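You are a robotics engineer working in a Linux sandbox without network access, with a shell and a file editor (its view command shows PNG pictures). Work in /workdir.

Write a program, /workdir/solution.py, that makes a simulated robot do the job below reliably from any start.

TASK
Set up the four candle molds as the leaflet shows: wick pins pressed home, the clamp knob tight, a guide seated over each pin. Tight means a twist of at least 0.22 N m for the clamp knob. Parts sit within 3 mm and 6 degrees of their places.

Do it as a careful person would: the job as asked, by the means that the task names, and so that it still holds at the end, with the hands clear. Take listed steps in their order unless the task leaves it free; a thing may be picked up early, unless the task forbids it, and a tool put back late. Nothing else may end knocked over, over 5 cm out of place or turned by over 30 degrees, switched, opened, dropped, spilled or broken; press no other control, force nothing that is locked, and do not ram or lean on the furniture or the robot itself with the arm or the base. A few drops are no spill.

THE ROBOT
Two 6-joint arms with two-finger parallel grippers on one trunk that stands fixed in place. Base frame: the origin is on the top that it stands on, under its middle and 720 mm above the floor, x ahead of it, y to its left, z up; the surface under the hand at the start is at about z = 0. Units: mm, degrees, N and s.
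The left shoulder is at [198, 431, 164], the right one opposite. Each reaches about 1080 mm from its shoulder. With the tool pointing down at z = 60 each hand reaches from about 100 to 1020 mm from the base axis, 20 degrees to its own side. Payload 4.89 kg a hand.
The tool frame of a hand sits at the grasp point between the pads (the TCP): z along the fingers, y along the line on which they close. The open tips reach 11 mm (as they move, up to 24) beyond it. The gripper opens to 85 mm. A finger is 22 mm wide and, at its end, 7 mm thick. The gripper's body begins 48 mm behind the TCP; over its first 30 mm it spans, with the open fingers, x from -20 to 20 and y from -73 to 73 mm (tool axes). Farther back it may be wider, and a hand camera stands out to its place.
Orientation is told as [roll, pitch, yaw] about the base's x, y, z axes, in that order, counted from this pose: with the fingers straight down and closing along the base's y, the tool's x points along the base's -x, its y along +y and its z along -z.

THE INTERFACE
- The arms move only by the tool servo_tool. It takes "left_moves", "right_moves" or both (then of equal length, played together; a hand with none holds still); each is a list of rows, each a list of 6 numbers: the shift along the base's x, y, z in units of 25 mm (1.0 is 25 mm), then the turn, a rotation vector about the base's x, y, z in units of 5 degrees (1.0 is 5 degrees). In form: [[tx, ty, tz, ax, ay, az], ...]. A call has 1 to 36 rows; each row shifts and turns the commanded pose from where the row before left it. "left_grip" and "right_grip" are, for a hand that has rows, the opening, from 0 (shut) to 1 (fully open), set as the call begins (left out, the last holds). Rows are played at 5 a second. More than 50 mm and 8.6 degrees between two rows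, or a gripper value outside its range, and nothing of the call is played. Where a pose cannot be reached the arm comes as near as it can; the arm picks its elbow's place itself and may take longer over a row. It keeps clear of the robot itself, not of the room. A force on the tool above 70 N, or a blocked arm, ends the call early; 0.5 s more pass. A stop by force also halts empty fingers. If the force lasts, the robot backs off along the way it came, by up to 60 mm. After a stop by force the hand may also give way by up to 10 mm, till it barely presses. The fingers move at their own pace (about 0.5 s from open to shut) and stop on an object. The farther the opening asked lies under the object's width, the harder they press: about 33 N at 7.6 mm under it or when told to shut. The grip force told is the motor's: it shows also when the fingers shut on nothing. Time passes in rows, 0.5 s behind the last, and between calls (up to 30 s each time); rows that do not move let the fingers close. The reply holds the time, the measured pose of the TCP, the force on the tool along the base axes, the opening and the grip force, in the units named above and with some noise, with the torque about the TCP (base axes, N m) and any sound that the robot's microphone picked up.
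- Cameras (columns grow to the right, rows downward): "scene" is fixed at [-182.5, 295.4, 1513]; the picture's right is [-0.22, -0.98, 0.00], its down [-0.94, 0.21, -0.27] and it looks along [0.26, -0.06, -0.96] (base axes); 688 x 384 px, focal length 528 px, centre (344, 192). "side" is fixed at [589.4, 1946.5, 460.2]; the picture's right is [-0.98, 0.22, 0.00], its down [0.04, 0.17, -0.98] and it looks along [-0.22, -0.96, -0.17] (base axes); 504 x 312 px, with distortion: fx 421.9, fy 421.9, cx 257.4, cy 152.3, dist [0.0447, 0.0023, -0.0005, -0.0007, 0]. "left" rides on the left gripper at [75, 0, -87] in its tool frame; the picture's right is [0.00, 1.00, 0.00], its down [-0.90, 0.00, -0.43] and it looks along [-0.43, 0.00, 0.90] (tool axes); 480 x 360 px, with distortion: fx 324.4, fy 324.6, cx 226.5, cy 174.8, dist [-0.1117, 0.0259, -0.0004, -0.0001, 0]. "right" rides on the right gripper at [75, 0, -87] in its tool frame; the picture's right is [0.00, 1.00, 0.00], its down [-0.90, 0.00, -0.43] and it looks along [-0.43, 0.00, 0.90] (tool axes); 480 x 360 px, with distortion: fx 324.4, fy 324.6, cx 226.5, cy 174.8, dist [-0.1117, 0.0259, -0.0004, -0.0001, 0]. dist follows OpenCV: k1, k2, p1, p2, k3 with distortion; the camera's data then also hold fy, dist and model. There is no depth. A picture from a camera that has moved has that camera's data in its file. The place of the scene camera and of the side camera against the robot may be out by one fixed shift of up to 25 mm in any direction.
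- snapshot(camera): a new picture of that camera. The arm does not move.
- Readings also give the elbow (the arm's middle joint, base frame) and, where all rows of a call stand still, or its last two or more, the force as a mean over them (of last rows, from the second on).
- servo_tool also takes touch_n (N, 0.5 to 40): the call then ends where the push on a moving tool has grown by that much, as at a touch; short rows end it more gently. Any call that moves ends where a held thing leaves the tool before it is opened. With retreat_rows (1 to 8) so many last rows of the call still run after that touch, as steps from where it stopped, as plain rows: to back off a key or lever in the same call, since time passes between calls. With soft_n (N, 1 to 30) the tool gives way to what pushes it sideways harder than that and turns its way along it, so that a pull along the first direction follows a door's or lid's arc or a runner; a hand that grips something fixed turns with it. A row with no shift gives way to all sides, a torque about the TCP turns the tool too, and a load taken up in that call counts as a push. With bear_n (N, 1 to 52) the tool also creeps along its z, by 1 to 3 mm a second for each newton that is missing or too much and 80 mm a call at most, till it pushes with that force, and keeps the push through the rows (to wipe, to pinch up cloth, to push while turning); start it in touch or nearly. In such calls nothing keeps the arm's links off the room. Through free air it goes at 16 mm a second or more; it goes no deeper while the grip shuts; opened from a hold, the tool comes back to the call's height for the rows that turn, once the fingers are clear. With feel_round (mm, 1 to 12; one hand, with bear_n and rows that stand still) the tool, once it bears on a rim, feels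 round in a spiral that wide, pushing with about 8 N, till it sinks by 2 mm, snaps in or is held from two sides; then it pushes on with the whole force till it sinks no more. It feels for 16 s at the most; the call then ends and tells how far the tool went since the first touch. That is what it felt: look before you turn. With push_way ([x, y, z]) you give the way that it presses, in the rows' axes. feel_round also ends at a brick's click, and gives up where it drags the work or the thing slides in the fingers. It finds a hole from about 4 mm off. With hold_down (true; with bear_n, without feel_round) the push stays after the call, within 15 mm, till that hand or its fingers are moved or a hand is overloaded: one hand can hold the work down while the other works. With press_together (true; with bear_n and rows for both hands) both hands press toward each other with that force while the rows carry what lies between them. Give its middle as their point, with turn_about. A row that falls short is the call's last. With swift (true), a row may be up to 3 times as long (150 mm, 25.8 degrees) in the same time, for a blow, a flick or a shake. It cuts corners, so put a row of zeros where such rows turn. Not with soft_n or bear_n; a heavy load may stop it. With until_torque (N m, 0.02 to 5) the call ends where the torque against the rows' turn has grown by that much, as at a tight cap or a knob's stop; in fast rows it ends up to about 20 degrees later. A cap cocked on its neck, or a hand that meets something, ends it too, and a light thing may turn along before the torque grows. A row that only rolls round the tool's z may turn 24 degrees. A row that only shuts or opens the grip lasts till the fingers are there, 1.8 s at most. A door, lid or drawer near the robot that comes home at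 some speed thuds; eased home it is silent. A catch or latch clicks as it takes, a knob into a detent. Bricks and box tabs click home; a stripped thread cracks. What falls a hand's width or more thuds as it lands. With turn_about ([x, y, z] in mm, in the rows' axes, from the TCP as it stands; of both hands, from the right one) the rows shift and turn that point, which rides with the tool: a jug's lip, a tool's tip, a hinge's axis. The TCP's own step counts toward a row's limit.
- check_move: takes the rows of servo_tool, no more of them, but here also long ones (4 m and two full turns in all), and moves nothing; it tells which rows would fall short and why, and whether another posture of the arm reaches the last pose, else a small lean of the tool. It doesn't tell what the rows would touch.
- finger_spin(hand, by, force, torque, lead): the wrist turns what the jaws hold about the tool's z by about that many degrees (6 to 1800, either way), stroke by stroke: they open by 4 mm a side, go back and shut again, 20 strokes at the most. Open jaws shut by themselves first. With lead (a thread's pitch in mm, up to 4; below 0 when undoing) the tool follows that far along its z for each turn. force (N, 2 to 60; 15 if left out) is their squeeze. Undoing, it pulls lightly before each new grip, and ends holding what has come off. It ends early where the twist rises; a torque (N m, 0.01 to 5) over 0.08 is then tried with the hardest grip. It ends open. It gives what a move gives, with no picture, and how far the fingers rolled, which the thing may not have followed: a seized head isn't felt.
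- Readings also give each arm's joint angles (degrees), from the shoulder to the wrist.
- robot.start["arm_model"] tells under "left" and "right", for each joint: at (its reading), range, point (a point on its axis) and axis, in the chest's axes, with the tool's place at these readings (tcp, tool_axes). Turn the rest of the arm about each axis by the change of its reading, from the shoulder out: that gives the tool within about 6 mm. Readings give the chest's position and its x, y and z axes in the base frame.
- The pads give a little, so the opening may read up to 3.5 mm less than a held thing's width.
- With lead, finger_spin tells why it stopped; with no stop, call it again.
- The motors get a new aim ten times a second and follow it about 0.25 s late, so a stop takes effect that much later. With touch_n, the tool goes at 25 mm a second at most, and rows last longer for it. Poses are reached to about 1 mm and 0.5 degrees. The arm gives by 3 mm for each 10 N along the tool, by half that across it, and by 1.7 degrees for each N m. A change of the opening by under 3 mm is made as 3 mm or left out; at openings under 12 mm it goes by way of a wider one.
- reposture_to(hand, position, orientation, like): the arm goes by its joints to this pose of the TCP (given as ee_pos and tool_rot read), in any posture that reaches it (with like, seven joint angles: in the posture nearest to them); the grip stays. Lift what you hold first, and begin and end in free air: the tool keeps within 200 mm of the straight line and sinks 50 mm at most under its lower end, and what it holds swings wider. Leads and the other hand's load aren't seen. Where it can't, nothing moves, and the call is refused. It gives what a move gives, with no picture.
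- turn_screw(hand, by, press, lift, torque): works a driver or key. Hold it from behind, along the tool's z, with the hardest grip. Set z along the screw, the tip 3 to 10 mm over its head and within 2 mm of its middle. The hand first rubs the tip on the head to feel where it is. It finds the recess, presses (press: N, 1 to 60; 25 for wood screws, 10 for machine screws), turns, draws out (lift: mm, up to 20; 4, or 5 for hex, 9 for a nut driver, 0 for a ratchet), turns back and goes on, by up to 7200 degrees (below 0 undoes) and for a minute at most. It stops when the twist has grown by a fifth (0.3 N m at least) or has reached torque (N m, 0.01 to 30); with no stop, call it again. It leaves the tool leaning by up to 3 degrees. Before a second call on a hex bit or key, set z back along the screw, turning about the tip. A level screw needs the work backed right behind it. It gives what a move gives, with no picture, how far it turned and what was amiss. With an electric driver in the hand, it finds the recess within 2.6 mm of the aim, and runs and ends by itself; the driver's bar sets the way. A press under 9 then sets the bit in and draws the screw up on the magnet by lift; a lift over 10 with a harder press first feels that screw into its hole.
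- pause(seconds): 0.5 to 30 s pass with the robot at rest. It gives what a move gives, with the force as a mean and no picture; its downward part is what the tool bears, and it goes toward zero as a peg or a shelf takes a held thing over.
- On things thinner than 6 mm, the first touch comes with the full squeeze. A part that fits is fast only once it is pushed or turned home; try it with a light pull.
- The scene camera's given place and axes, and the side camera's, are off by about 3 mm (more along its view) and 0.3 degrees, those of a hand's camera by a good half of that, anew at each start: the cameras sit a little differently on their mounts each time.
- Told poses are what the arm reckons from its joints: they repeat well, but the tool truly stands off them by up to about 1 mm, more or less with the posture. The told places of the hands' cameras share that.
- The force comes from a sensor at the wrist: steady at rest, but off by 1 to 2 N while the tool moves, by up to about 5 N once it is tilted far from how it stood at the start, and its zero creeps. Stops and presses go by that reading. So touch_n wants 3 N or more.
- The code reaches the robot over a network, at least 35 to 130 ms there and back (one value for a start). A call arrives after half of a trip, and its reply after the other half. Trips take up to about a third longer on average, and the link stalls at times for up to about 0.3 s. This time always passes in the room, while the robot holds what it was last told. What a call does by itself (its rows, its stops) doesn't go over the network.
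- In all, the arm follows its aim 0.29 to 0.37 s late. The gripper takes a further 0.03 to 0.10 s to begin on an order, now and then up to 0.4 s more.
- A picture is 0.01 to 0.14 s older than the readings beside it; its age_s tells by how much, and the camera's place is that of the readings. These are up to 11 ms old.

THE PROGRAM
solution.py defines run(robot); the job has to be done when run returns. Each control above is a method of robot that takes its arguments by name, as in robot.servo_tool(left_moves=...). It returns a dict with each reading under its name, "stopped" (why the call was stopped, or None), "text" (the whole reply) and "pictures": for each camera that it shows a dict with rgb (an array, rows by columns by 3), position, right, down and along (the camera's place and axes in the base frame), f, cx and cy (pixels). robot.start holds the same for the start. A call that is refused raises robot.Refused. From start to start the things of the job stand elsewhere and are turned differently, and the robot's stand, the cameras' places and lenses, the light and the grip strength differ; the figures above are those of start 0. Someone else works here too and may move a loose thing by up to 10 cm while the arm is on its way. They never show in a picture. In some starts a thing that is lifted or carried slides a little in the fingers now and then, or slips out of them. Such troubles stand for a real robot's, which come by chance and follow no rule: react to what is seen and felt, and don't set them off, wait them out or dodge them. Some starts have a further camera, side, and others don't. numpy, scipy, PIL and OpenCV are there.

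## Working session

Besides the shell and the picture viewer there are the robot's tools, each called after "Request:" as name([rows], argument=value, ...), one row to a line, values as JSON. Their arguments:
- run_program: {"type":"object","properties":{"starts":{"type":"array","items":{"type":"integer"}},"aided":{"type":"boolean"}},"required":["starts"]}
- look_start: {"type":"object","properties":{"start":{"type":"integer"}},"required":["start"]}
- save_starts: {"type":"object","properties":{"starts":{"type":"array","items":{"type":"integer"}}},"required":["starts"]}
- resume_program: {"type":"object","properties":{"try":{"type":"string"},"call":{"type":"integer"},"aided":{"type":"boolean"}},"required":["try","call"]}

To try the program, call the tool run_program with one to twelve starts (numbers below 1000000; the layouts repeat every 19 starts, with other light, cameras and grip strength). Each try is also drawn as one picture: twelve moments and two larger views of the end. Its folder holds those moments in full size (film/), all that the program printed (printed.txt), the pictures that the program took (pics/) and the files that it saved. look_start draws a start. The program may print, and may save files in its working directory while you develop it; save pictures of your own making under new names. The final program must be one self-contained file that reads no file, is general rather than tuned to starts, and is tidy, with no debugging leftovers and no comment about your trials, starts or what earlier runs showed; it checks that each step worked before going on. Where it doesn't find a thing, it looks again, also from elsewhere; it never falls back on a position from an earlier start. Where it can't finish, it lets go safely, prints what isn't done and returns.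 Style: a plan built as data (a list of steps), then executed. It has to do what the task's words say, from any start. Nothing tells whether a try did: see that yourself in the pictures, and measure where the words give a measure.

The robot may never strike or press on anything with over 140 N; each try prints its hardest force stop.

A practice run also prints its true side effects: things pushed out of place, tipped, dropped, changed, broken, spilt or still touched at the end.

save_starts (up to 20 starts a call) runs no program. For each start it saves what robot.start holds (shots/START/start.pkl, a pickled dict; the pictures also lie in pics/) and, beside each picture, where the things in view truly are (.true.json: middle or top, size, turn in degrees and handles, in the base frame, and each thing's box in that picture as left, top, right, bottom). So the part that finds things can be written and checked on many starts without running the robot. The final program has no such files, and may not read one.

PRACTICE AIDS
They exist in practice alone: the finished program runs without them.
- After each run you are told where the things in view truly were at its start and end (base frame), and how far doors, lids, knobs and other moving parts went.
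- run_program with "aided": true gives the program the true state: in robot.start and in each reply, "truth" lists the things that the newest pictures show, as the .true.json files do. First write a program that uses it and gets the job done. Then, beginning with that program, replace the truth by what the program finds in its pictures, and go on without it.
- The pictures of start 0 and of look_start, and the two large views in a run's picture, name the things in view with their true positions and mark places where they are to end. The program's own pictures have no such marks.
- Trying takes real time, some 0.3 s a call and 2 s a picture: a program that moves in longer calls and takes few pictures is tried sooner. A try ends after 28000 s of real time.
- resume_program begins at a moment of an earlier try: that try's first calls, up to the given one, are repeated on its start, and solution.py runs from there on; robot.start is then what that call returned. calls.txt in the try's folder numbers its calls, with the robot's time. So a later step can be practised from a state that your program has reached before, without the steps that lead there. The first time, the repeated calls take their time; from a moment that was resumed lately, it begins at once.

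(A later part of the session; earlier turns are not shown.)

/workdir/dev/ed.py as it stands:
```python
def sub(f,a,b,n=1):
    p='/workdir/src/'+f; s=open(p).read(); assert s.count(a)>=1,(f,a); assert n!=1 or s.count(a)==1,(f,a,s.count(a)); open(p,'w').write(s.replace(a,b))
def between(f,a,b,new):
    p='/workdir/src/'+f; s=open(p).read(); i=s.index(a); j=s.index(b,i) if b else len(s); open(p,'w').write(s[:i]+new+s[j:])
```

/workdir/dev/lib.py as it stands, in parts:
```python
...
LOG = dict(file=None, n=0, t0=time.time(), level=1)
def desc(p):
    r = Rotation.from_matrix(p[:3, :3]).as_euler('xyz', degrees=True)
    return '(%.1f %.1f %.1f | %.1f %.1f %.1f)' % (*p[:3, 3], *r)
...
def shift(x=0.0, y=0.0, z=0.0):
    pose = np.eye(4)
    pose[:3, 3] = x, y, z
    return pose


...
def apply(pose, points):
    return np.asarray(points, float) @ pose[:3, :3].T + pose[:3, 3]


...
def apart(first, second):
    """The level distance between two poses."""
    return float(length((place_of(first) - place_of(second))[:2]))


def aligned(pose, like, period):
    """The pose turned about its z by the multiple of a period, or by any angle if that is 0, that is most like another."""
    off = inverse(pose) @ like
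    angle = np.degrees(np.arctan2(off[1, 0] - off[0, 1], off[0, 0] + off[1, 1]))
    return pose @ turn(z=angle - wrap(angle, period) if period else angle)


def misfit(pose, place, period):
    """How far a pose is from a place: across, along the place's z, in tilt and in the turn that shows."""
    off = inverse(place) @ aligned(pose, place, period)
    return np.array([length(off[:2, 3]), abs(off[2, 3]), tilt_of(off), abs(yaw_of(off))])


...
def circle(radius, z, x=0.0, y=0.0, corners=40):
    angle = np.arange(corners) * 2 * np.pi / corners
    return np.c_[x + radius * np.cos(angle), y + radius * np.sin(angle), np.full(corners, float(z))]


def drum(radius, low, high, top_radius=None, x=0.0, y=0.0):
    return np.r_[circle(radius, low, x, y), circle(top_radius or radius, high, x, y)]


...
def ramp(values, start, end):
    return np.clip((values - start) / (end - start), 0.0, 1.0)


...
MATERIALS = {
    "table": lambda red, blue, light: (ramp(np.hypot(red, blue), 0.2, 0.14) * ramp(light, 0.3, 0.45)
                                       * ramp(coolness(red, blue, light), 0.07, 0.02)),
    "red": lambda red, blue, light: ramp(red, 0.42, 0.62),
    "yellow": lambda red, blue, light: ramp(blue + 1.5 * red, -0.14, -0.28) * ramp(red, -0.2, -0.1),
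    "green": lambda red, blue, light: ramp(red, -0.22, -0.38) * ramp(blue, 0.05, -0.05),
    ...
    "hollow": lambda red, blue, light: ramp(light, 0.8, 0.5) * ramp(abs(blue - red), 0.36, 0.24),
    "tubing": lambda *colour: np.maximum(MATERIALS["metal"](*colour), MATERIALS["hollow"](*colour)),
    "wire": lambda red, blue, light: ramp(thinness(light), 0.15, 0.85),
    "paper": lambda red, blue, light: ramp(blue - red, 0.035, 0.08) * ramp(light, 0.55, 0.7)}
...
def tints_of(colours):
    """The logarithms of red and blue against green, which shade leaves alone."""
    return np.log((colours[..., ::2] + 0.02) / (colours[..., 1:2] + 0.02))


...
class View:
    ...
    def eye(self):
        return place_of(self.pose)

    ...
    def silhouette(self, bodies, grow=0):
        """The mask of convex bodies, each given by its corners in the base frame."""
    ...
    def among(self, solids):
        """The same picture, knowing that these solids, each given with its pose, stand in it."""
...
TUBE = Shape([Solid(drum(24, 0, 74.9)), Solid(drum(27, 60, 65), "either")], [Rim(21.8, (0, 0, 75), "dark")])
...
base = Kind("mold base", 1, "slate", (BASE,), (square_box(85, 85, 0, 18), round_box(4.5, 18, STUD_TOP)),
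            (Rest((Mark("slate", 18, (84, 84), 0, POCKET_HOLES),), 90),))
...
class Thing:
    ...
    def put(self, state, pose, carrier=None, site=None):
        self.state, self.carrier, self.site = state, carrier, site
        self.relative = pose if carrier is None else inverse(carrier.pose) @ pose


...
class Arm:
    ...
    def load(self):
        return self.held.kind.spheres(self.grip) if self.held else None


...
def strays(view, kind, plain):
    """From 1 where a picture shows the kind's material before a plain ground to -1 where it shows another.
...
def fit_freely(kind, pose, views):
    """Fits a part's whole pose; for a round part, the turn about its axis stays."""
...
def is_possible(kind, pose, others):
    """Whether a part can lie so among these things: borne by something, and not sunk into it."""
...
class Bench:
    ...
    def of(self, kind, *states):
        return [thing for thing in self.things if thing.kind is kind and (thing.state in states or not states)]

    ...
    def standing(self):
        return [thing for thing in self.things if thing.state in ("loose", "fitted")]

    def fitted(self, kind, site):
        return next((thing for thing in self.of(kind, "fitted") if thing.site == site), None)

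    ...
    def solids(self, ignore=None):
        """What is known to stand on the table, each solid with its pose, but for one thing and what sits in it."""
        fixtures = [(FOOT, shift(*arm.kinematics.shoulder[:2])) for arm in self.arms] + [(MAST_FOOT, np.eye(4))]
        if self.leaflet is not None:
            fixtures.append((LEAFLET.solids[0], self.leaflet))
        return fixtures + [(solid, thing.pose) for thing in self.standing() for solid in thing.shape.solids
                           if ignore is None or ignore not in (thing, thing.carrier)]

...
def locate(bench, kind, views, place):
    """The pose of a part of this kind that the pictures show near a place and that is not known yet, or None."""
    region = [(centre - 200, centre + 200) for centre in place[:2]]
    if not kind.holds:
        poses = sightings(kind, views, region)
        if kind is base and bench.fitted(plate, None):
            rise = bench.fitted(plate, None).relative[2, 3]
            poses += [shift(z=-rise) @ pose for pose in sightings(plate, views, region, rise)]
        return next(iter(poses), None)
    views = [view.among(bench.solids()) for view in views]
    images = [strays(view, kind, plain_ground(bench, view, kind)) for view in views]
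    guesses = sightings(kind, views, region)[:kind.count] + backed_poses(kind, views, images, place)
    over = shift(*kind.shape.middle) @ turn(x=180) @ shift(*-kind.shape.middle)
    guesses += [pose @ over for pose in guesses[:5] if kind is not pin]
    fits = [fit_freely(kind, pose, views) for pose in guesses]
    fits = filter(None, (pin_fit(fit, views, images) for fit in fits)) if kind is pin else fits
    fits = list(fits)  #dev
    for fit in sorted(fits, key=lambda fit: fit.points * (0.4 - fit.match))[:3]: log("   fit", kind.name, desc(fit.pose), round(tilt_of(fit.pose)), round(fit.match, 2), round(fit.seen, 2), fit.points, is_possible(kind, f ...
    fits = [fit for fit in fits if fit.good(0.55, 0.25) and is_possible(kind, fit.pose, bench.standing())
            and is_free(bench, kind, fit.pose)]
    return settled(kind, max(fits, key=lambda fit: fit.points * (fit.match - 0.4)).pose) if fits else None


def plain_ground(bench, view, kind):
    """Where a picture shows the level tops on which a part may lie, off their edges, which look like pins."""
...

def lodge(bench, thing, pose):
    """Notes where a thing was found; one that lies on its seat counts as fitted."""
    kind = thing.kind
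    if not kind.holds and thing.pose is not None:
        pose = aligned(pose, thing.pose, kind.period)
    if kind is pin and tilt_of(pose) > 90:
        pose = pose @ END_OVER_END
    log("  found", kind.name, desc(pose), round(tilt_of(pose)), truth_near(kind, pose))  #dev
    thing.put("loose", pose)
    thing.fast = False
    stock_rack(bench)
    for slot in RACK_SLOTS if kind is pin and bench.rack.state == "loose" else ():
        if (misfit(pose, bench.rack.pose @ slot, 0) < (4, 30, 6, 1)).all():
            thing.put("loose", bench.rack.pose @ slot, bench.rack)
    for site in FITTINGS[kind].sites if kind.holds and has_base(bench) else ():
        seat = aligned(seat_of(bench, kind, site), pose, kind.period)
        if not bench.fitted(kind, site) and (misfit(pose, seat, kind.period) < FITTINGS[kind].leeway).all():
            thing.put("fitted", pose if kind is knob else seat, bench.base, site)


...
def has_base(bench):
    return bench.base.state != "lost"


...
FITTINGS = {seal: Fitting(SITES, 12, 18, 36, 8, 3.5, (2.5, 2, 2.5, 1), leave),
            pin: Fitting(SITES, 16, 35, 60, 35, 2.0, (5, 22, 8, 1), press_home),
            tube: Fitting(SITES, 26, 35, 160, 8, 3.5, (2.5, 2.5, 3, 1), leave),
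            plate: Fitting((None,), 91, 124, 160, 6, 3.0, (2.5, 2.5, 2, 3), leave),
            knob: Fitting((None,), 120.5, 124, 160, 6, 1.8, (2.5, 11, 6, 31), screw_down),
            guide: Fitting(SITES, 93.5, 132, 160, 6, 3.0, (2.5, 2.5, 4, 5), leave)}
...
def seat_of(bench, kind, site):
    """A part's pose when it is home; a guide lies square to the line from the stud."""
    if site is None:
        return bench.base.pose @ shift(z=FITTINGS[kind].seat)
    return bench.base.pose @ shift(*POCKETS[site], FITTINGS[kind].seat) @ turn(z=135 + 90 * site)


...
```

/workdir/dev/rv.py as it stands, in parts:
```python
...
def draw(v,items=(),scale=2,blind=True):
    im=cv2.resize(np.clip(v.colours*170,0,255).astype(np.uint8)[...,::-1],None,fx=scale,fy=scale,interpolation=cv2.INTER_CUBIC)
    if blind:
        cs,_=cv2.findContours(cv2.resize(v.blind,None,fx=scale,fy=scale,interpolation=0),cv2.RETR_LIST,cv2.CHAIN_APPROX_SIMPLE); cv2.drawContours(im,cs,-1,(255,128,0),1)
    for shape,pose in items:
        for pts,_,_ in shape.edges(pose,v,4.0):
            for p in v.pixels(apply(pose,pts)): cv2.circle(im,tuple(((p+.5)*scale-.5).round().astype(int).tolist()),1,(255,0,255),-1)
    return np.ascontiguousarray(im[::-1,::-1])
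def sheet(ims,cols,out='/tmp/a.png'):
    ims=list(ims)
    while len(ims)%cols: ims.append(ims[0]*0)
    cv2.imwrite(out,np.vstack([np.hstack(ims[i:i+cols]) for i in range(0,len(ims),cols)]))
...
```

```bash
cd /workdir/dev; cat > /tmp/q.py <<'EOF'
import sys; sys.path.insert(0,'/workdir/dev')
from rv import *
import lib; lib.LOG['level']=2
L=[load('031_start46',i) for i in (53,54,55,56)]; b=L[-1][0]; vs=[l[2] for l in L]
va=[v.among(b.solids()) for v in vs]
ims=[strays(v,tube,plain_ground(b,v,tube)) for v in va]
s=seat_of(b,tube,1)
sheet([draw(v,[(TUBE,s)],1) for v in vs]+[cv2.cvtColor(((i+1)*127).astype(np.uint8),cv2.COLOR_GRAY2BGR)[::-1,::-1] for i in ims],4)
f=fit_freely(tube,s,va); print(desc(s),desc(f.pose),f.match,f.seen,f.points,is_possible(tube,f.pose,b.standing()))
print(locate(b,tube,vs,np.array([322,44,197.])))
EOF
OMP_NUM_THREADS=1 python3 /tmp/q.py
```

```text
(321.4 44.0 26.0 | 0.0 0.0 -136.4) (320.5 43.2 26.2 | -0.0 0.1 -136.4) 0.8529411764705882 0.9296875 476 True
   sighting mold tube 1 0.51 (507.0 -58.5 0.0 | 0.0 0.0 -107.2) 0.46 0.61
   backed mold tube 37 [-0.11 -0.17 -0.17]
None
```

View /tmp/a.png

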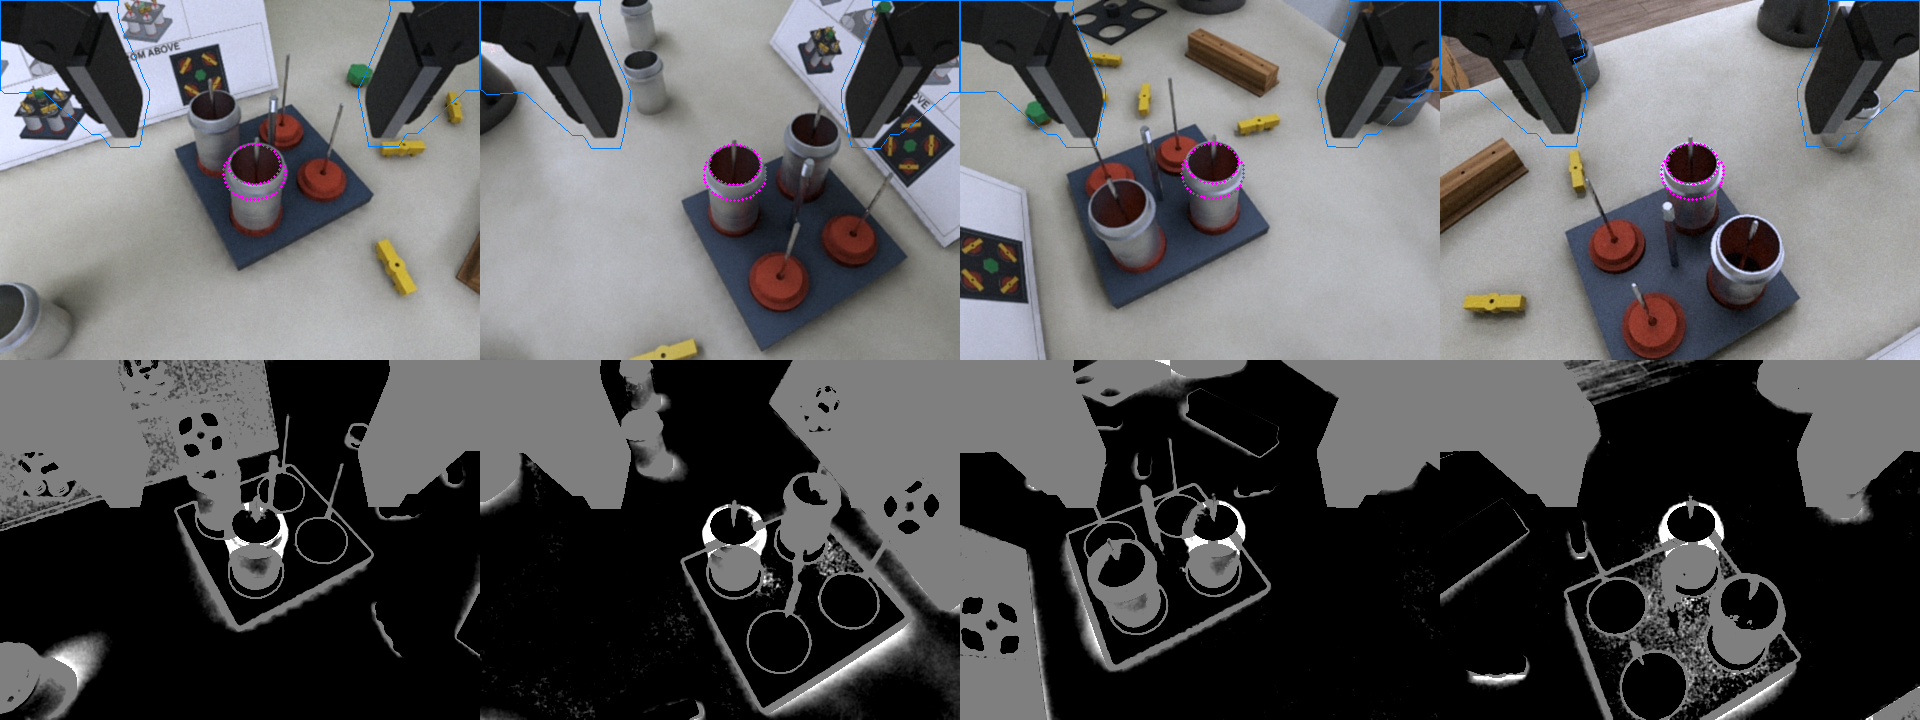

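```bash
cd /workdir/dev; cat inject.py pins.py; cat > /tmp/q.py <<'EOF'
import sys; sys.path.insert(0,'/workdir/dev')
from rv import *
for i in (53,54,55,56):
    b,arm,v=load('031_start46',i)
    s=seat_of(b,tube,1)
    c=cv2.GaussianBlur(v.colours,(0,0),.7); T=tints_of(c); Lm=c.mean(2)
    for name,m in (('in',cv2.erode(v.silhouette([apply(s,circle(20,75))]),np.ones((3,3)))),('seal',v.silhouette([apply(seat_of(b,seal,3),drum(20,0,20))])),('base',v.silhouette([apply(b.base.pose,circle(10,18,70,0))]))):
        m=m>0
        if m.any(): print(i,name,np.percentile(Lm[m],[5,25,50,75,95]),np.median(T[m],0))
EOF
OMP_NUM_THREADS=1 python3 /tmp/q.py
```

```text
# dev only: lets things go on purpose, to practise the recovery
_play, _lift, _run = Arm.play, lift, run
INJ = dict(at=None, n=0, rnd=None)
CHANCE = {seal: 0.1, pin: 0.22, tube: 0.1, plate: 0.3, knob: 0.35, guide: 0.1}
def lift(arm, choice):
    if type(arm) is Arm:
        INJ['at'] = None
        if INJ['n'] < 4 and INJ['rnd'].uniform() < CHANCE[choice.thing.kind]:
            INJ['at'] = int(INJ['rnd'].integers(4, 40))
    _lift(arm, choice)
def play(self, poses, opening=None, **options):
    poses = list(poses)
    if self.held and INJ['at'] is not None and opening is None and set(options) <= {'touch_n'} and options.get('touch_n', 10) == 10:
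        k = INJ['at']
        if k >= len(poses):
            INJ['at'] -= len(poses)
        else:
            INJ['at'] = None; INJ['n'] += 1
            stopped = k and _play(self, poses[:k], **options)
            if stopped: return stopped
            log('   INJECT', self.held.kind.name, desc(self.pose @ self.grip))
            _play(self, (poses[k:] + poses[-1:] * 3)[:3], self.opening + 7)
            return _play(self, [self.aim] * 3, self.hold.squeeze)
    return _play(self, poses, opening, **options)
Arm.play = play
def run(robot):
    INJ['rnd'] = np.random.default_rng(int(robot.start['pictures']['scene']['rgb'][::7, ::7].sum()))
    _run(robot)
# dev only: seals and pins alone, with many pins let go
CHANCE.update({seal: 0.0, pin: 0.6})
PLAN[:] = [s for s in PLAN if not (s.arguments and s.arguments[0] in (tube, plate, knob, guide))]
53 in [0.13 0.17 0.18 0.22 0.3 ] [0.54 0.  ]
53 seal [0.2  0.3  0.35 0.44 0.48] [ 0.86 -0.2 ]
53 base [0.25 0.27 0.29 0.37 0.41] [-0.13  0.2 ]
54 in [0.1  0.13 0.15 0.16 0.27] [ 0.61 -0.05]
54 seal [0.2  0.24 0.31 0.34 0.36] [ 0.87 -0.24]
54 base [0.2  0.2  0.21 0.21 0.22] [-0.15  0.18]
55 in [0.12 0.14 0.16 0.19 0.25] [ 0.66 -0.07]
55 seal [0.18 0.21 0.39 0.46 0.58] [ 0.59 -0.01]
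55 base [0.16 0.22 0.48 0.67 0.85] [-0.03  0.08]
56 in [0.08 0.1  0.12 0.13 0.19] [ 0.9  -0.18]
56 seal [0.24 0.4  0.45 0.47 0.49] [ 0.87 -0.22]
56 base [0.3  0.32 0.34 0.36 0.38] [-0.13  0.21]
```

```bash
cd /workdir/dev; cat > /tmp/e.py <<'EOF'
import sys; sys.path.insert(0,'/workdir/dev')
from ed import *
sub('20_vision.py','''    "tubing": lambda *colour: np.maximum(MATERIALS["metal"](*colour), MATERIALS["hollow"](*colour)),
''','''    "mirrored red": lambda red, blue, light: 0.5 * ramp(red, 0.15, 0.3) * ramp(light, 0.35, 0.25),
    "tubing": lambda *colour: np.max([MATERIALS[name](*colour) for name in ("metal", "hollow", "mirrored red")], 0),
''')
sub('65_search.py','''    guesses += [pose @ over for pose in guesses[:5] if kind is not pin]
''','''    guesses += [pose @ over for pose in guesses[:5] if kind is not pin]
    guesses += [shift(z=rise) @ seat @ flip for seat in free_seats(bench, kind).values()
                for rise in (0, FITTINGS[kind].entry - FITTINGS[kind].seat) for flip in (np.eye(4), over)
                if apart(seat, shift(*place)) < 150]
''')
sub('65_search.py','''    for site in FITTINGS[kind].sites if kind.holds and has_base(bench) else ():
        seat = aligned(seat_of(bench, kind, site), pose, kind.period)
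        if not bench.fitted(kind, site) and (misfit(pose, seat, kind.period) < FITTINGS[kind].leeway).all():
            thing.put("fitted", pose if kind is knob else seat, bench.base, site)
''','''    for site, seat in free_seats(bench, kind).items():
        if (misfit(pose, seat, kind.period) < FITTINGS[kind].leeway).all():
            thing.put("fitted", pose if kind is knob else aligned(seat, pose, kind.period), bench.base, site)
''')
sub('65_search.py','''def lodge(bench, thing, pose):''','''def free_seats(bench, kind):
    sites = FITTINGS[kind].sites if kind.holds and has_base(bench) else ()
    return {site: seat_of(bench, kind, site) for site in sites if not bench.fitted(kind, site)}


def lodge(bench, thing, pose):''')
EOF
python3 /tmp/e.py; ./build.sh; cat > /tmp/q.py <<'EOF'
import sys; sys.path.insert(0,'/workdir/dev')
from rv import *
import lib; lib.LOG['level']=2
L=[load('031_start46',i) for i in (53,54,55,56)]; b=L[-1][0]; vs=[l[2] for l in L]
t0=time.time(); p=locate(b,tube,vs,np.array([322,44,197.])); print(desc(p),time.time()-t0)
t=b.of(tube,'lost')[0]; lodge(b,t,p); print(t.state,t.site)
EOF
OMP_NUM_THREADS=1 python3 /tmp/q.py
```

```text
   sighting mold tube 1 0.51 (507.0 -58.5 0.0 | 0.0 0.0 -107.2) 0.46 0.61
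   backed mold tube 42 [0.09 0.01 0.01]
   fit mold tube (320.5 43.2 26.2 | -0.0 0.1 -136.4) 0 0.85 0.93 476 True
   fit mold tube (320.5 43.2 26.2 | -0.0 0.1 -136.4) 0 0.85 0.93 476 True
   fit mold tube (320.5 43.1 101.1 | -179.9 0.1 -136.4) 180 0.74 0.93 461 True
(320.5 43.2 26.2 | -0.0 0.1 -136.4) 1.66251802444458
  found mold tube (320.5 43.2 26.2 | -0.0 0.1 -136.4) 0 
fitted 1
```

Request:
run_program(starts=[48,49,50,51,52,53,54,55,56,66])

```text
start 48: the program ran to its end; ended at 1684 s after 809 calls; force stops 0; side effects: none; picture: runs/036_start48/film.png
truly, at the start (base frame, mm): mold base middle [276.0, -112.0, 62.0], turned -90.0 degrees; rubber seal middle [89.0, -100.0, 12.0], turned -80.0 degrees; mold tube middle [414.0, 261.0, 38.0], turned 154.0 degrees; pin guide middle [202.0, -270.0, 10.0], turned 109.0 degrees; rubber seal middle [67.0, 292.0, 12.0], turned 153.0 degrees; mold tube middle [415.0, -185.0, 38.0], turned 93.0 degrees; pin guide middle [-7.0, -280.0, 10.0], turned -142.0 degrees; rubber seal middle [299.0, 83.0, 12.0], turned -14.0 degrees; mold tube middle [459.0, 169.0, 38.0], turned 79.0 degrees; pin guide middle [361.0, -284.0, 10.0], turned 88.0 degrees; rubber seal middle [244.0, 223.0, 12.0], turned -177.0 degrees; mold tube middle [279.0, 377.0, 38.0], turned 23.0 degrees; pin guide middle [12.0, -198.0, 10.0], turned 64.0 degrees; clamp plate middle [219.0, -594.0, 12.0], turned -108.0 degrees; wick pin middle [280.0, -259.0, 63.0], turned -79.0 degrees; clamp knob middle [490.0, -329.0, 13.0], turned -26.0 degrees
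truly, at the end (base frame, mm): mold base middle [276.0, -113.0, 62.0], turned -90.0 degrees; rubber seal middle [233.0, -70.0, 23.0], turned 146.0 degrees; mold tube middle [318.0, -155.0, 63.0], turned 173.0 degrees; pin guide middle [234.0, -70.0, 103.0], turned -135.0 degrees; rubber seal middle [318.0, -155.0, 23.0], turned -169.0 degrees; mold tube middle [318.0, -71.0, 63.0], turned 142.0 degrees; pin guide middle [234.0, -155.0, 103.0], turned -45.0 degrees; rubber seal middle [318.0, -70.0, 23.0], turned 113.0 degrees; mold tube middle [234.0, -70.0, 63.0], turned 80.0 degrees; pin guide middle [317.0, -70.0, 103.0], turned -45.0 degrees; rubber seal middle [234.0, -155.0, 23.0], turned -71.0 degrees; mold tube middle [234.0, -154.0, 63.0], turned 177.0 degrees; pin guide middle [317.0, -154.0, 103.0], turned 45.0 degrees; clamp plate middle [276.0, -112.0, 101.0], turned 0.0 degrees; wick pin middle [318.0, -70.0, 74.0], turned -36.0 degrees; wick pin middle [234.0, -155.0, 74.0], turned 68.0 degrees
seat rubber seal 4: the rubber seal is not where it should be
stand mold tube 3: the mold tube has left the left hand
stand mold tube 4: the mold tube is not where it should be
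stand mold tube 4: the mold tube is not where it should be
The four molds are set up.

start 49: the program ran to its end; ended at 1320 s after 617 calls; force stops 0; side effects: none; picture: runs/036_start49/film.png
truly, at the start (base frame, mm): mold base middle [289.0, -183.0, 62.0], turned -95.0 degrees; rubber seal middle [200.0, -18.0, 12.0], turned -114.0 degrees; mold tube middle [166.0, 87.0, 38.0], turned -67.0 degrees; pin guide middle [426.0, -319.0, 10.0], turned 137.0 degrees; rubber seal middle [311.0, 121.0, 12.0], turned -33.0 degrees; mold tube middle [98.0, -124.0, 38.0], turned 73.0 degrees; pin guide middle [518.0, -541.0, 10.0], turned -20.0 degrees; rubber seal middle [228.0, 301.0, 12.0], turned 152.0 degrees; mold tube middle [22.0, 124.0, 38.0], turned 178.0 degrees; pin guide middle [369.0, -424.0, 10.0], turned -155.0 degrees; rubber seal middle [439.0, 221.0, 12.0], turned 65.0 degrees; mold tube middle [317.0, 305.0, 38.0], turned -177.0 degrees; pin guide middle [466.0, -447.0, 10.0], turned 137.0 degrees; clamp plate middle [191.0, -681.0, 12.0], turned -96.0 degrees; wick pin middle [292.0, -397.0, 63.0], turned -95.0 degrees; wick pin middle [281.0, -517.0, 63.0], turned -95.0 degrees
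truly, at the end (base frame, mm): mold base middle [288.0, -183.0, 62.0], turned -95.0 degrees; rubber seal middle [250.0, -138.0, 23.0], turned 106.0 degrees; mold tube middle [242.0, -221.0, 63.0], turned 78.0 degrees; pin guide middle [250.0, -137.0, 103.0], turned -140.0 degrees; rubber seal middle [243.0, -222.0, 23.0], turned 65.0 degrees; mold tube middle [250.0, -138.0, 63.0], turned -140.0 degrees; pin guide middle [333.0, -144.0, 103.0], turned 129.0 degrees; rubber seal middle [333.0, -145.0, 23.0], turned -178.0 degrees; mold tube middle [326.0, -229.0, 63.0], turned -131.0 degrees; pin guide middle [243.0, -221.0, 103.0], turned -50.0 degrees; rubber seal middle [326.0, -229.0, 23.0], turned 63.0 degrees; mold tube middle [333.0, -144.0, 63.0], turned -93.0 degrees; pin guide middle [327.0, -229.0, 103.0], turned -141.0 degrees; clamp plate middle [288.0, -183.0, 101.0], turned -5.0 degrees; wick pin middle [250.0, -138.0, 74.0], turned 109.0 degrees; wick pin middle [333.0, -145.0, 74.0], turned 0.0 degrees
The four molds are set up.

start 50: the program ran to its end; ended at 1446 s after 677 calls; force stops 0; side effects: none; picture: runs/036_start50/film.png
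truly, at the start (base frame, mm): mold base middle [265.0, 235.0, 62.0], turned -86.0 degrees; rubber seal middle [327.0, 86.0, 12.0], turned 140.0 degrees; mold tube middle [513.0, 557.0, 38.0], turned -20.0 degrees; pin guide middle [369.0, -155.0, 10.0], turned -99.0 degrees; rubber seal middle [407.0, 308.0, 12.0], turned 7.0 degrees; mold tube middle [204.0, 483.0, 38.0], turned -112.0 degrees; pin guide middle [397.0, 185.0, 10.0], turned 66.0 degrees; rubber seal middle [141.0, 637.0, 12.0], turned 94.0 degrees; mold tube middle [436.0, 395.0, 38.0], turned -54.0 degrees; pin guide middle [495.0, -152.0, 10.0], turned 139.0 degrees; rubber seal middle [325.0, 712.0, 12.0], turned -24.0 degrees; mold tube middle [304.0, 520.0, 38.0], turned 39.0 degrees; pin guide middle [130.0, -16.0, 10.0], turned -58.0 degrees; clamp plate middle [203.0, -248.0, 12.0], turned -168.0 degrees; wick pin middle [198.0, 39.0, 63.0], turned -90.0 degrees; clamp knob middle [401.0, 34.0, 13.0], turned 99.0 degrees
truly, at the end (base frame, mm): mold base middle [277.0, 226.0, 62.0], turned -87.0 degrees; rubber seal middle [233.0, 267.0, 23.0], turned 39.0 degrees; mold tube middle [236.0, 182.0, 63.0], turned 39.0 degrees; pin guide middle [237.0, 183.0, 103.0], turned -43.0 degrees; rubber seal middle [318.0, 270.0, 23.0], turned -170.0 degrees; mold tube middle [321.0, 186.0, 63.0], turned -21.0 degrees; pin guide middle [317.0, 270.0, 103.0], turned 136.0 degrees; rubber seal middle [321.0, 186.0, 23.0], turned 7.0 degrees; mold tube middle [318.0, 270.0, 63.0], turned -176.0 degrees; pin guide middle [321.0, 186.0, 103.0], turned -133.0 degrees; rubber seal middle [237.0, 182.0, 23.0], turned -8.0 degrees; mold tube middle [233.0, 267.0, 63.0], turned 59.0 degrees; pin guide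 middle [233.0, 266.0, 103.0], turned 47.0 degrees; clamp plate middle [277.0, 226.0, 101.0], turned -88.0 degrees; wick pin middle [318.0, 270.0, 74.0], turned 47.0 degrees; wick pin middle [233.0, 267.0, 74.0], turned -31.0 degrees
The four molds are set up.

start 51: the program ran to its end; ended at 1398 s after 694 calls; force stops 0; side effects: none; picture: runs/036_start51/film.png
truly, at the start (base frame, mm): mold base middle [196.0, 124.0, 62.0], turned 178.0 degrees; rubber seal middle [199.0, 411.0, 12.0], turned 10.0 degrees; mold tube middle [459.0, 336.0, 38.0], turned -76.0 degrees; pin guide middle [415.0, -298.0, 10.0], turned 93.0 degrees; rubber seal middle [92.0, 271.0, 12.0], turned -93.0 degrees; mold tube middle [357.0, 7.0, 38.0], turned -89.0 degrees; pin guide middle [330.0, 180.0, 10.0], turned 51.0 degrees; mold tube middle [360.0, 345.0, 38.0], turned -88.0 degrees; pin guide middle [332.0, 249.0, 10.0], turned 45.0 degrees; rubber seal middle [274.0, 614.0, 12.0], turned 13.0 degrees; mold tube middle [295.0, 430.0, 38.0], turned -87.0 degrees; pin guide middle [470.0, 180.0, 10.0], turned -39.0 degrees; clamp plate middle [204.0, -287.0, 12.0], turned 160.0 degrees; wick pin middle [218.0, -8.0, 63.0], turned -74.0 degrees; wick pin middle [229.0, -46.0, 63.0], turned -74.0 degrees; wick pin middle [240.0, -85.0, 63.0], turned -74.0 degrees
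truly, at the end (base frame, mm): mold base middle [195.0, 123.0, 62.0], turned 178.0 degrees; rubber seal middle [236.0, 80.0, 23.0], turned 161.0 degrees; mold tube middle [236.0, 79.0, 63.0], turned -93.0 degrees; pin guide middle [235.0, 79.0, 103.0], turned 43.0 degrees; rubber seal middle [155.0, 166.0, 23.0], turned 100.0 degrees; mold tube middle [239.0, 164.0, 63.0], turned -151.0 degrees; pin guide middle [239.0, 163.0, 103.0], turned -47.0 degrees; rubber seal middle [239.0, 164.0, 23.0], turned -36.0 degrees; mold tube middle [155.0, 166.0, 63.0], turned -44.0 degrees; pin guide middle [154.0, 166.0, 103.0], turned 43.0 degrees; rubber seal middle [152.0, 82.0, 23.0], turned 42.0 degrees; mold tube middle [152.0, 82.0, 63.0], turned -29.0 degrees; pin guide middle [152.0, 81.0, 103.0], turned -47.0 degrees; clamp plate middle [195.0, 123.0, 101.0], turned 178.0 degrees; wick pin middle [239.0, 164.0, 74.0], turned 35.0 degrees; wick pin middle [155.0, 166.0, 74.0], turned 112.0 degrees
seat pin guide 4: the pin guide has left the right hand
The four molds are set up.

start 52: the program ran to its end; ended at 1309 s after 671 calls; force stops 0; side effects: none; picture: runs/036_start52/film.png
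truly, at the start (base frame, mm): mold base middle [275.0, 0.0, 62.0], turned -90.0 degrees; rubber seal middle [445.0, 99.0, 12.0], turned 20.0 degrees; mold tube middle [365.0, -231.0, 38.0], turned -96.0 degrees; pin guide middle [582.0, -341.0, 10.0], turned -151.0 degrees; rubber seal middle [127.0, -6.0, 12.0], turned 112.0 degrees; mold tube middle [299.0, 341.0, 26.0], turned -104.0 degrees; pin guide middle [437.0, -334.0, 10.0], turned -41.0 degrees; rubber seal middle [243.0, 196.0, 12.0], turned 100.0 degrees; mold tube middle [395.0, 207.0, 38.0], turned 95.0 degrees; pin guide middle [132.0, -141.0, 10.0], turned -107.0 degrees; rubber seal middle [429.0, 468.0, 12.0], turned -53.0 degrees; mold tube middle [291.0, 392.0, 38.0], turned 152.0 degrees; pin guide middle [472.0, -79.0, 10.0], turned -134.0 degrees; clamp plate middle [276.0, -484.0, 12.0], turned 48.0 degrees; wick pin middle [229.0, -145.0, 63.0], turned -93.0 degrees; clamp knob middle [437.0, -267.0, 13.0], turned -4.0 degrees
truly, at the end (base frame, mm): mold base middle [275.0, 0.0, 62.0], turned -90.0 degrees; rubber seal middle [317.0, 42.0, 23.0], turned 139.0 degrees; mold tube middle [232.0, 43.0, 63.0], turned -172.0 degrees; pin guide middle [317.0, -42.0, 103.0], turned 45.0 degrees; rubber seal middle [233.0, 42.0, 23.0], turned -83.0 degrees; mold tube middle [316.0, -42.0, 63.0], turned -71.0 degrees; pin guide middle [232.0, -42.0, 103.0], turned 135.0 degrees; rubber seal middle [233.0, -42.0, 23.0], turned -156.0 degrees; mold tube middle [316.0, 42.0, 63.0], turned 2.0 degrees; pin guide middle [233.0, 43.0, 103.0], turned -136.0 degrees; rubber seal middle [317.0, -42.0, 23.0], turned -84.0 degrees; mold tube middle [233.0, -42.0, 63.0], turned -89.0 degrees; pin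 guide middle [316.0, 42.0, 103.0], turned -45.0 degrees; clamp plate middle [274.0, 0.0, 101.0], turned 180.0 degrees; wick pin middle [316.0, 42.0, 74.0], turned 24.0 degrees; wick pin middle [233.0, 42.0, 74.0], turned 112.0 degrees
The four molds are set up.

start 53: the program ran to its end; ended at 1306 s after 676 calls; force stops 0; side effects: none; picture: runs/036_start53/film.png
truly, at the start (base frame, mm): mold base middle [271.0, -11.0, 62.0], turned -87.0 degrees; rubber seal middle [254.0, 149.0, 12.0], turned -21.0 degrees; mold tube middle [362.0, 318.0, 38.0], turned -103.0 degrees; pin guide middle [372.0, 145.0, 10.0], turned -13.0 degrees; rubber seal middle [93.0, 221.0, 12.0], turned -166.0 degrees; mold tube middle [363.0, 228.0, 38.0], turned -116.0 degrees; pin guide middle [404.0, -159.0, 10.0], turned -30.0 degrees; rubber seal middle [188.0, 310.0, 12.0], turned 16.0 degrees; mold tube middle [450.0, 103.0, 38.0], turned -175.0 degrees; pin guide middle [210.0, -147.0, 10.0], turned 27.0 degrees; rubber seal middle [279.0, 458.0, 12.0], turned 157.0 degrees; mold tube middle [449.0, 348.0, 38.0], turned 47.0 degrees; pin guide middle [451.0, -63.0, 10.0], turned 159.0 degrees; clamp plate middle [289.0, -372.0, 12.0], turned 31.0 degrees; wick pin middle [131.0, -82.0, 63.0], turned -88.0 degrees; wick pin middle [134.0, -162.0, 63.0], turned -88.0 degrees
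truly, at the end (base frame, mm): mold base middle [270.0, -11.0, 62.0], turned -87.0 degrees; rubber seal middle [310.0, 33.0, 23.0], turned 103.0 degrees; mold tube middle [230.0, -55.0, 63.0], turned -70.0 degrees; pin guide middle [310.0, 32.0, 103.0], turned -42.0 degrees; rubber seal middle [225.0, 28.0, 23.0], turned 63.0 degrees; mold tube middle [225.0, 29.0, 63.0], turned -55.0 degrees; pin guide middle [230.0, -55.0, 103.0], turned 138.0 degrees; rubber seal middle [230.0, -56.0, 23.0], turned -42.0 degrees; mold tube middle [310.0, 33.0, 63.0], turned 113.0 degrees; pin guide middle [225.0, 29.0, 103.0], turned -132.0 degrees; rubber seal middle [314.0, -51.0, 23.0], turned -19.0 degrees; mold tube middle [314.0, -52.0, 63.0], turned 35.0 degrees; pin guide middle [315.0, -51.0, 103.0], turned -132.0 degrees; clamp plate middle [270.0, -11.0, 101.0], turned 92.0 degrees; wick pin middle [310.0, 33.0, 74.0], turned 23.0 degrees; wick pin middle [230.0, -56.0, 75.0], turned 29.0 degrees
The four molds are set up.

start 54: the program ran to its end; ended at 1351 s after 688 calls; force stops 0; side effects: none; picture: runs/036_start54/film.png
truly, at the start (base frame, mm): mold base middle [218.0, -88.0, 62.0], turned -91.0 degrees; rubber seal middle [360.0, -44.0, 12.0], turned -166.0 degrees; mold tube middle [220.0, 65.0, 38.0], turned -48.0 degrees; pin guide middle [173.0, -287.0, 10.0], turned -26.0 degrees; rubber seal middle [188.0, 198.0, 12.0], turned 44.0 degrees; mold tube middle [66.0, 118.0, 38.0], turned 150.0 degrees; pin guide middle [303.0, -480.0, 10.0], turned -158.0 degrees; rubber seal middle [281.0, 300.0, 12.0], turned -72.0 degrees; mold tube middle [324.0, 67.0, 38.0], turned -121.0 degrees; pin guide middle [405.0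, -164.0, 10.0], turned -173.0 degrees; rubber seal middle [412.0, 106.0, 12.0], turned 156.0 degrees; mold tube middle [192.0, 323.0, 38.0], turned -146.0 degrees; pin guide middle [443.0, -43.0, 10.0], turned 166.0 degrees; clamp plate middle [481.0, -469.0, 12.0], turned -126.0 degrees; wick pin middle [283.0, -238.0, 63.0], turned -90.0 degrees; wick pin middle [283.0, -278.0, 63.0], turned -90.0 degrees
truly, at the end (base frame, mm): mold base middle [217.0, -88.0, 62.0], turned -91.0 degrees; rubber seal middle [261.0, -47.0, 23.0], turned -31.0 degrees; mold tube middle [261.0, -47.0, 63.0], turned -109.0 degrees; pin guide middle [176.0, -46.0, 103.0], turned 44.0 degrees; rubber seal middle [176.0, -45.0, 23.0], turned 58.0 degrees; mold tube middle [175.0, -130.0, 63.0], turned -106.0 degrees; pin guide middle [259.0, -132.0, 103.0], turned 44.0 degrees; rubber seal middle [259.0, -131.0, 23.0], turned -118.0 degrees; mold tube middle [176.0, -45.0, 63.0], turned -47.0 degrees; pin guide middle [174.0, -130.0, 103.0], turned 134.0 degrees; rubber seal middle [174.0, -130.0, 23.0], turned -62.0 degrees; mold tube middle [259.0, -131.0, 63.0], turned -121.0 degrees; pin guide middle [260.0, -47.0, 103.0], turned -46.0 degrees; clamp plate middle [217.0, -88.0, 101.0], turned -91.0 degrees; wick pin middle [260.0, -47.0, 74.0], turned -22.0 degrees; wick pin middle [176.0, -45.0, 74.0], turned 110.0 degrees
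seat rubber seal 3: the rubber seal is not where it should be
The four molds are set up.

start 55: the program ran to its end; ended at 1439 s after 703 calls; force stops 0; side effects: none; picture: runs/036_start55/film.png
truly, at the start (base frame, mm): mold base middle [395.0, 135.0, 62.0], turned -89.0 degrees; rubber seal middle [296.0, 427.0, 12.0], turned 155.0 degrees; mold tube middle [249.0, 116.0, 38.0], turned 79.0 degrees; pin guide middle [306.0, -196.0, 10.0], turned -173.0 degrees; rubber seal middle [122.0, 158.0, 12.0], turned -23.0 degrees; mold tube middle [233.0, 279.0, 38.0], turned 132.0 degrees; pin guide middle [459.0, -251.0, 10.0], turned 114.0 degrees; rubber seal middle [135.0, 255.0, 12.0], turned 143.0 degrees; mold tube middle [183.0, 388.0, 38.0], turned 152.0 degrees; pin guide middle [110.0, 42.0, 10.0], turned -58.0 degrees; rubber seal middle [375.0, 280.0, 12.0], turned -54.0 degrees; mold tube middle [223.0, 592.0, 38.0], turned -106.0 degrees; pin guide middle [375.0, -111.0, 10.0], turned 116.0 degrees; clamp plate middle [126.0, -229.0, 12.0], turned -108.0 degrees; wick pin middle [230.0, 27.0, 63.0], turned -87.0 degrees; wick pin middle [232.0, -13.0, 63.0], turned -87.0 degrees
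truly, at the end (base frame, mm): mold base middle [395.0, 135.0, 62.0], turned -89.0 degrees; rubber seal middle [438.0, 93.0, 23.0], turned -144.0 degrees; mold tube middle [436.0, 178.0, 63.0], turned 30.0 degrees; pin guide middle [353.0, 92.0, 103.0], turned 137.0 degrees; rubber seal middle [354.0, 91.0, 23.0], turned 114.0 degrees; mold tube middle [351.0, 176.0, 63.0], turned -138.0 degrees; pin guide middle [438.0, 93.0, 103.0], turned -133.0 degrees; rubber seal middle [352.0, 176.0, 23.0], turned 24.0 degrees; mold tube middle [438.0, 93.0, 63.0], turned -89.0 degrees; pin guide middle [352.0, 175.0, 103.0], turned 47.0 degrees; rubber seal middle [437.0, 177.0, 23.0], turned 37.0 degrees; mold tube middle [354.0, 91.0, 63.0], turned -89.0 degrees; pin guide middle [436.0, 177.0, 103.0], turned 137.0 degrees; clamp plate middle [395.0, 134.0, 101.0], turned -88.0 degrees; wick pin middle [437.0, 177.0, 74.0], turned -111.0 degrees; wick pin middle [352.0, 176.0, 74.0], turned 160.0 degrees
lay on the clamp plate: the clamp plate has left the right hand
The four molds are set up.

start 56: the program ran to its end; ended at 1389 s after 708 calls; force stops 0; side effects: none; picture: runs/036_start56/film.png
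truly, at the start (base frame, mm): mold base middle [299.0, 201.0, 62.0], turned 7.0 degrees; rubber seal middle [435.0, 348.0, 12.0], turned -116.0 degrees; mold tube middle [62.0, 228.0, 38.0], turned -124.0 degrees; pin guide middle [97.0, 113.0, 10.0], turned 154.0 degrees; rubber seal middle [255.0, 350.0, 12.0], turned 116.0 degrees; mold tube middle [452.0, 130.0, 38.0], turned -68.0 degrees; pin guide middle [407.0, -77.0, 10.0], turned 163.0 degrees; rubber seal middle [413.0, 633.0, 12.0], turned 15.0 degrees; mold tube middle [319.0, 503.0, 38.0], turned -110.0 degrees; pin guide middle [61.0, -85.0, 10.0], turned -104.0 degrees; rubber seal middle [436.0, 451.0, 12.0], turned 72.0 degrees; mold tube middle [116.0, 538.0, 38.0], turned -28.0 degrees; pin guide middle [359.0, 48.0, 10.0], turned 28.0 degrees; clamp plate middle [386.0, -208.0, 12.0], turned 104.0 degrees; clamp knob middle [439.0, 15.0, 13.0], turned 142.0 degrees; pillar candle middle [690.0, -300.0, 60.0], turned -90.0 degrees
truly, at the end (base frame, mm): mold base middle [299.0, 202.0, 62.0], turned 7.0 degrees; rubber seal middle [252.0, 239.0, 23.0], turned -108.0 degrees; mold tube middle [253.0, 238.0, 63.0], turned 104.0 degrees; pin guide middle [253.0, 238.0, 103.0], turned -128.0 degrees; rubber seal middle [336.0, 248.0, 23.0], turned -133.0 degrees; mold tube middle [336.0, 248.0, 63.0], turned 43.0 degrees; pin guide middle [263.0, 154.0, 103.0], turned 142.0 degrees; rubber seal middle [346.0, 165.0, 23.0], turned -7.0 degrees; mold tube middle [262.0, 154.0, 63.0], turned -74.0 degrees; pin guide middle [347.0, 164.0, 103.0], turned -128.0 degrees; rubber seal middle [262.0, 154.0, 23.0], turned 122.0 degrees; mold tube middle [347.0, 165.0, 63.0], turned -177.0 degrees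; pin guide middle [336.0, 248.0, 103.0], turned -38.0 degrees; clamp plate middle [299.0, 201.0, 101.0], turned -173.0 degrees; wick pin middle [336.0, 248.0, 74.0], turned 30.0 degrees; wick pin middle [253.0, 238.0, 74.0], turned -13.0 degrees
stand mold tube 1: the mold tube has left the left hand
stand mold tube 4: the mold tube has left the left hand
The four molds are set up.

start 66: the program ran to its end; ended at 1391 s after 686 calls; force stops 0; side effects: none; picture: runs/036_start66/film.png
truly, at the start (base frame, mm): mold base middle [275.0, 200.0, 62.0], turned -90.0 degrees; rubber seal middle [464.0, 94.0, 12.0], turned 83.0 degrees; mold tube middle [116.0, 600.0, 38.0], turned -79.0 degrees; pin guide middle [141.0, -115.0, 10.0], turned -62.0 degrees; rubber seal middle [214.0, 443.0, 12.0], turned -8.0 degrees; mold tube middle [134.0, 255.0, 38.0], turned -95.0 degrees; pin guide middle [72.0, 155.0, 10.0], turned -165.0 degrees; rubber seal middle [342.0, 533.0, 12.0], turned 97.0 degrees; mold tube middle [301.0, 448.0, 38.0], turned -152.0 degrees; pin guide middle [439.0, 285.0, 10.0], turned 174.0 degrees; rubber seal middle [316.0, 684.0, 12.0], turned -116.0 degrees; mold tube middle [415.0, 362.0, 38.0], turned 103.0 degrees; pin guide middle [587.0, -41.0, 10.0], turned -75.0 degrees; clamp plate middle [203.0, -273.0, 12.0], turned 167.0 degrees; wick pin middle [256.0, 55.0, 63.0], turned -79.0 degrees; wick pin middle [263.0, 16.0, 63.0], turned -79.0 degrees
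truly, at the end (base frame, mm): mold base middle [275.0, 200.0, 62.0], turned -90.0 degrees; rubber seal middle [317.0, 242.0, 23.0], turned -156.0 degrees; mold tube middle [316.0, 158.0, 63.0], turned 150.0 degrees; pin guide middle [232.0, 158.0, 103.0], turned 135.0 degrees; rubber seal middle [316.0, 158.0, 24.0], turned 111.0 degrees; mold tube middle [232.0, 242.0, 63.0], turned 146.0 degrees; pin guide middle [233.0, 242.0, 103.0], turned -135.0 degrees; rubber seal middle [232.0, 243.0, 23.0], turned 127.0 degrees; mold tube middle [233.0, 158.0, 63.0], turned -91.0 degrees; pin guide middle [317.0, 243.0, 103.0], turned 135.0 degrees; rubber seal middle [232.0, 158.0, 23.0], turned -101.0 degrees; mold tube middle [317.0, 242.0, 63.0], turned -1.0 degrees; pin guide middle [317.0, 158.0, 103.0], turned 45.0 degrees; clamp plate middle [275.0, 200.0, 101.0], turned 180.0 degrees; wick pin middle [317.0, 242.0, 74.0], turned 68.0 degrees; wick pin middle [232.0, 243.0, 74.0], turned -23.0 degrees
The four molds are set up.
```

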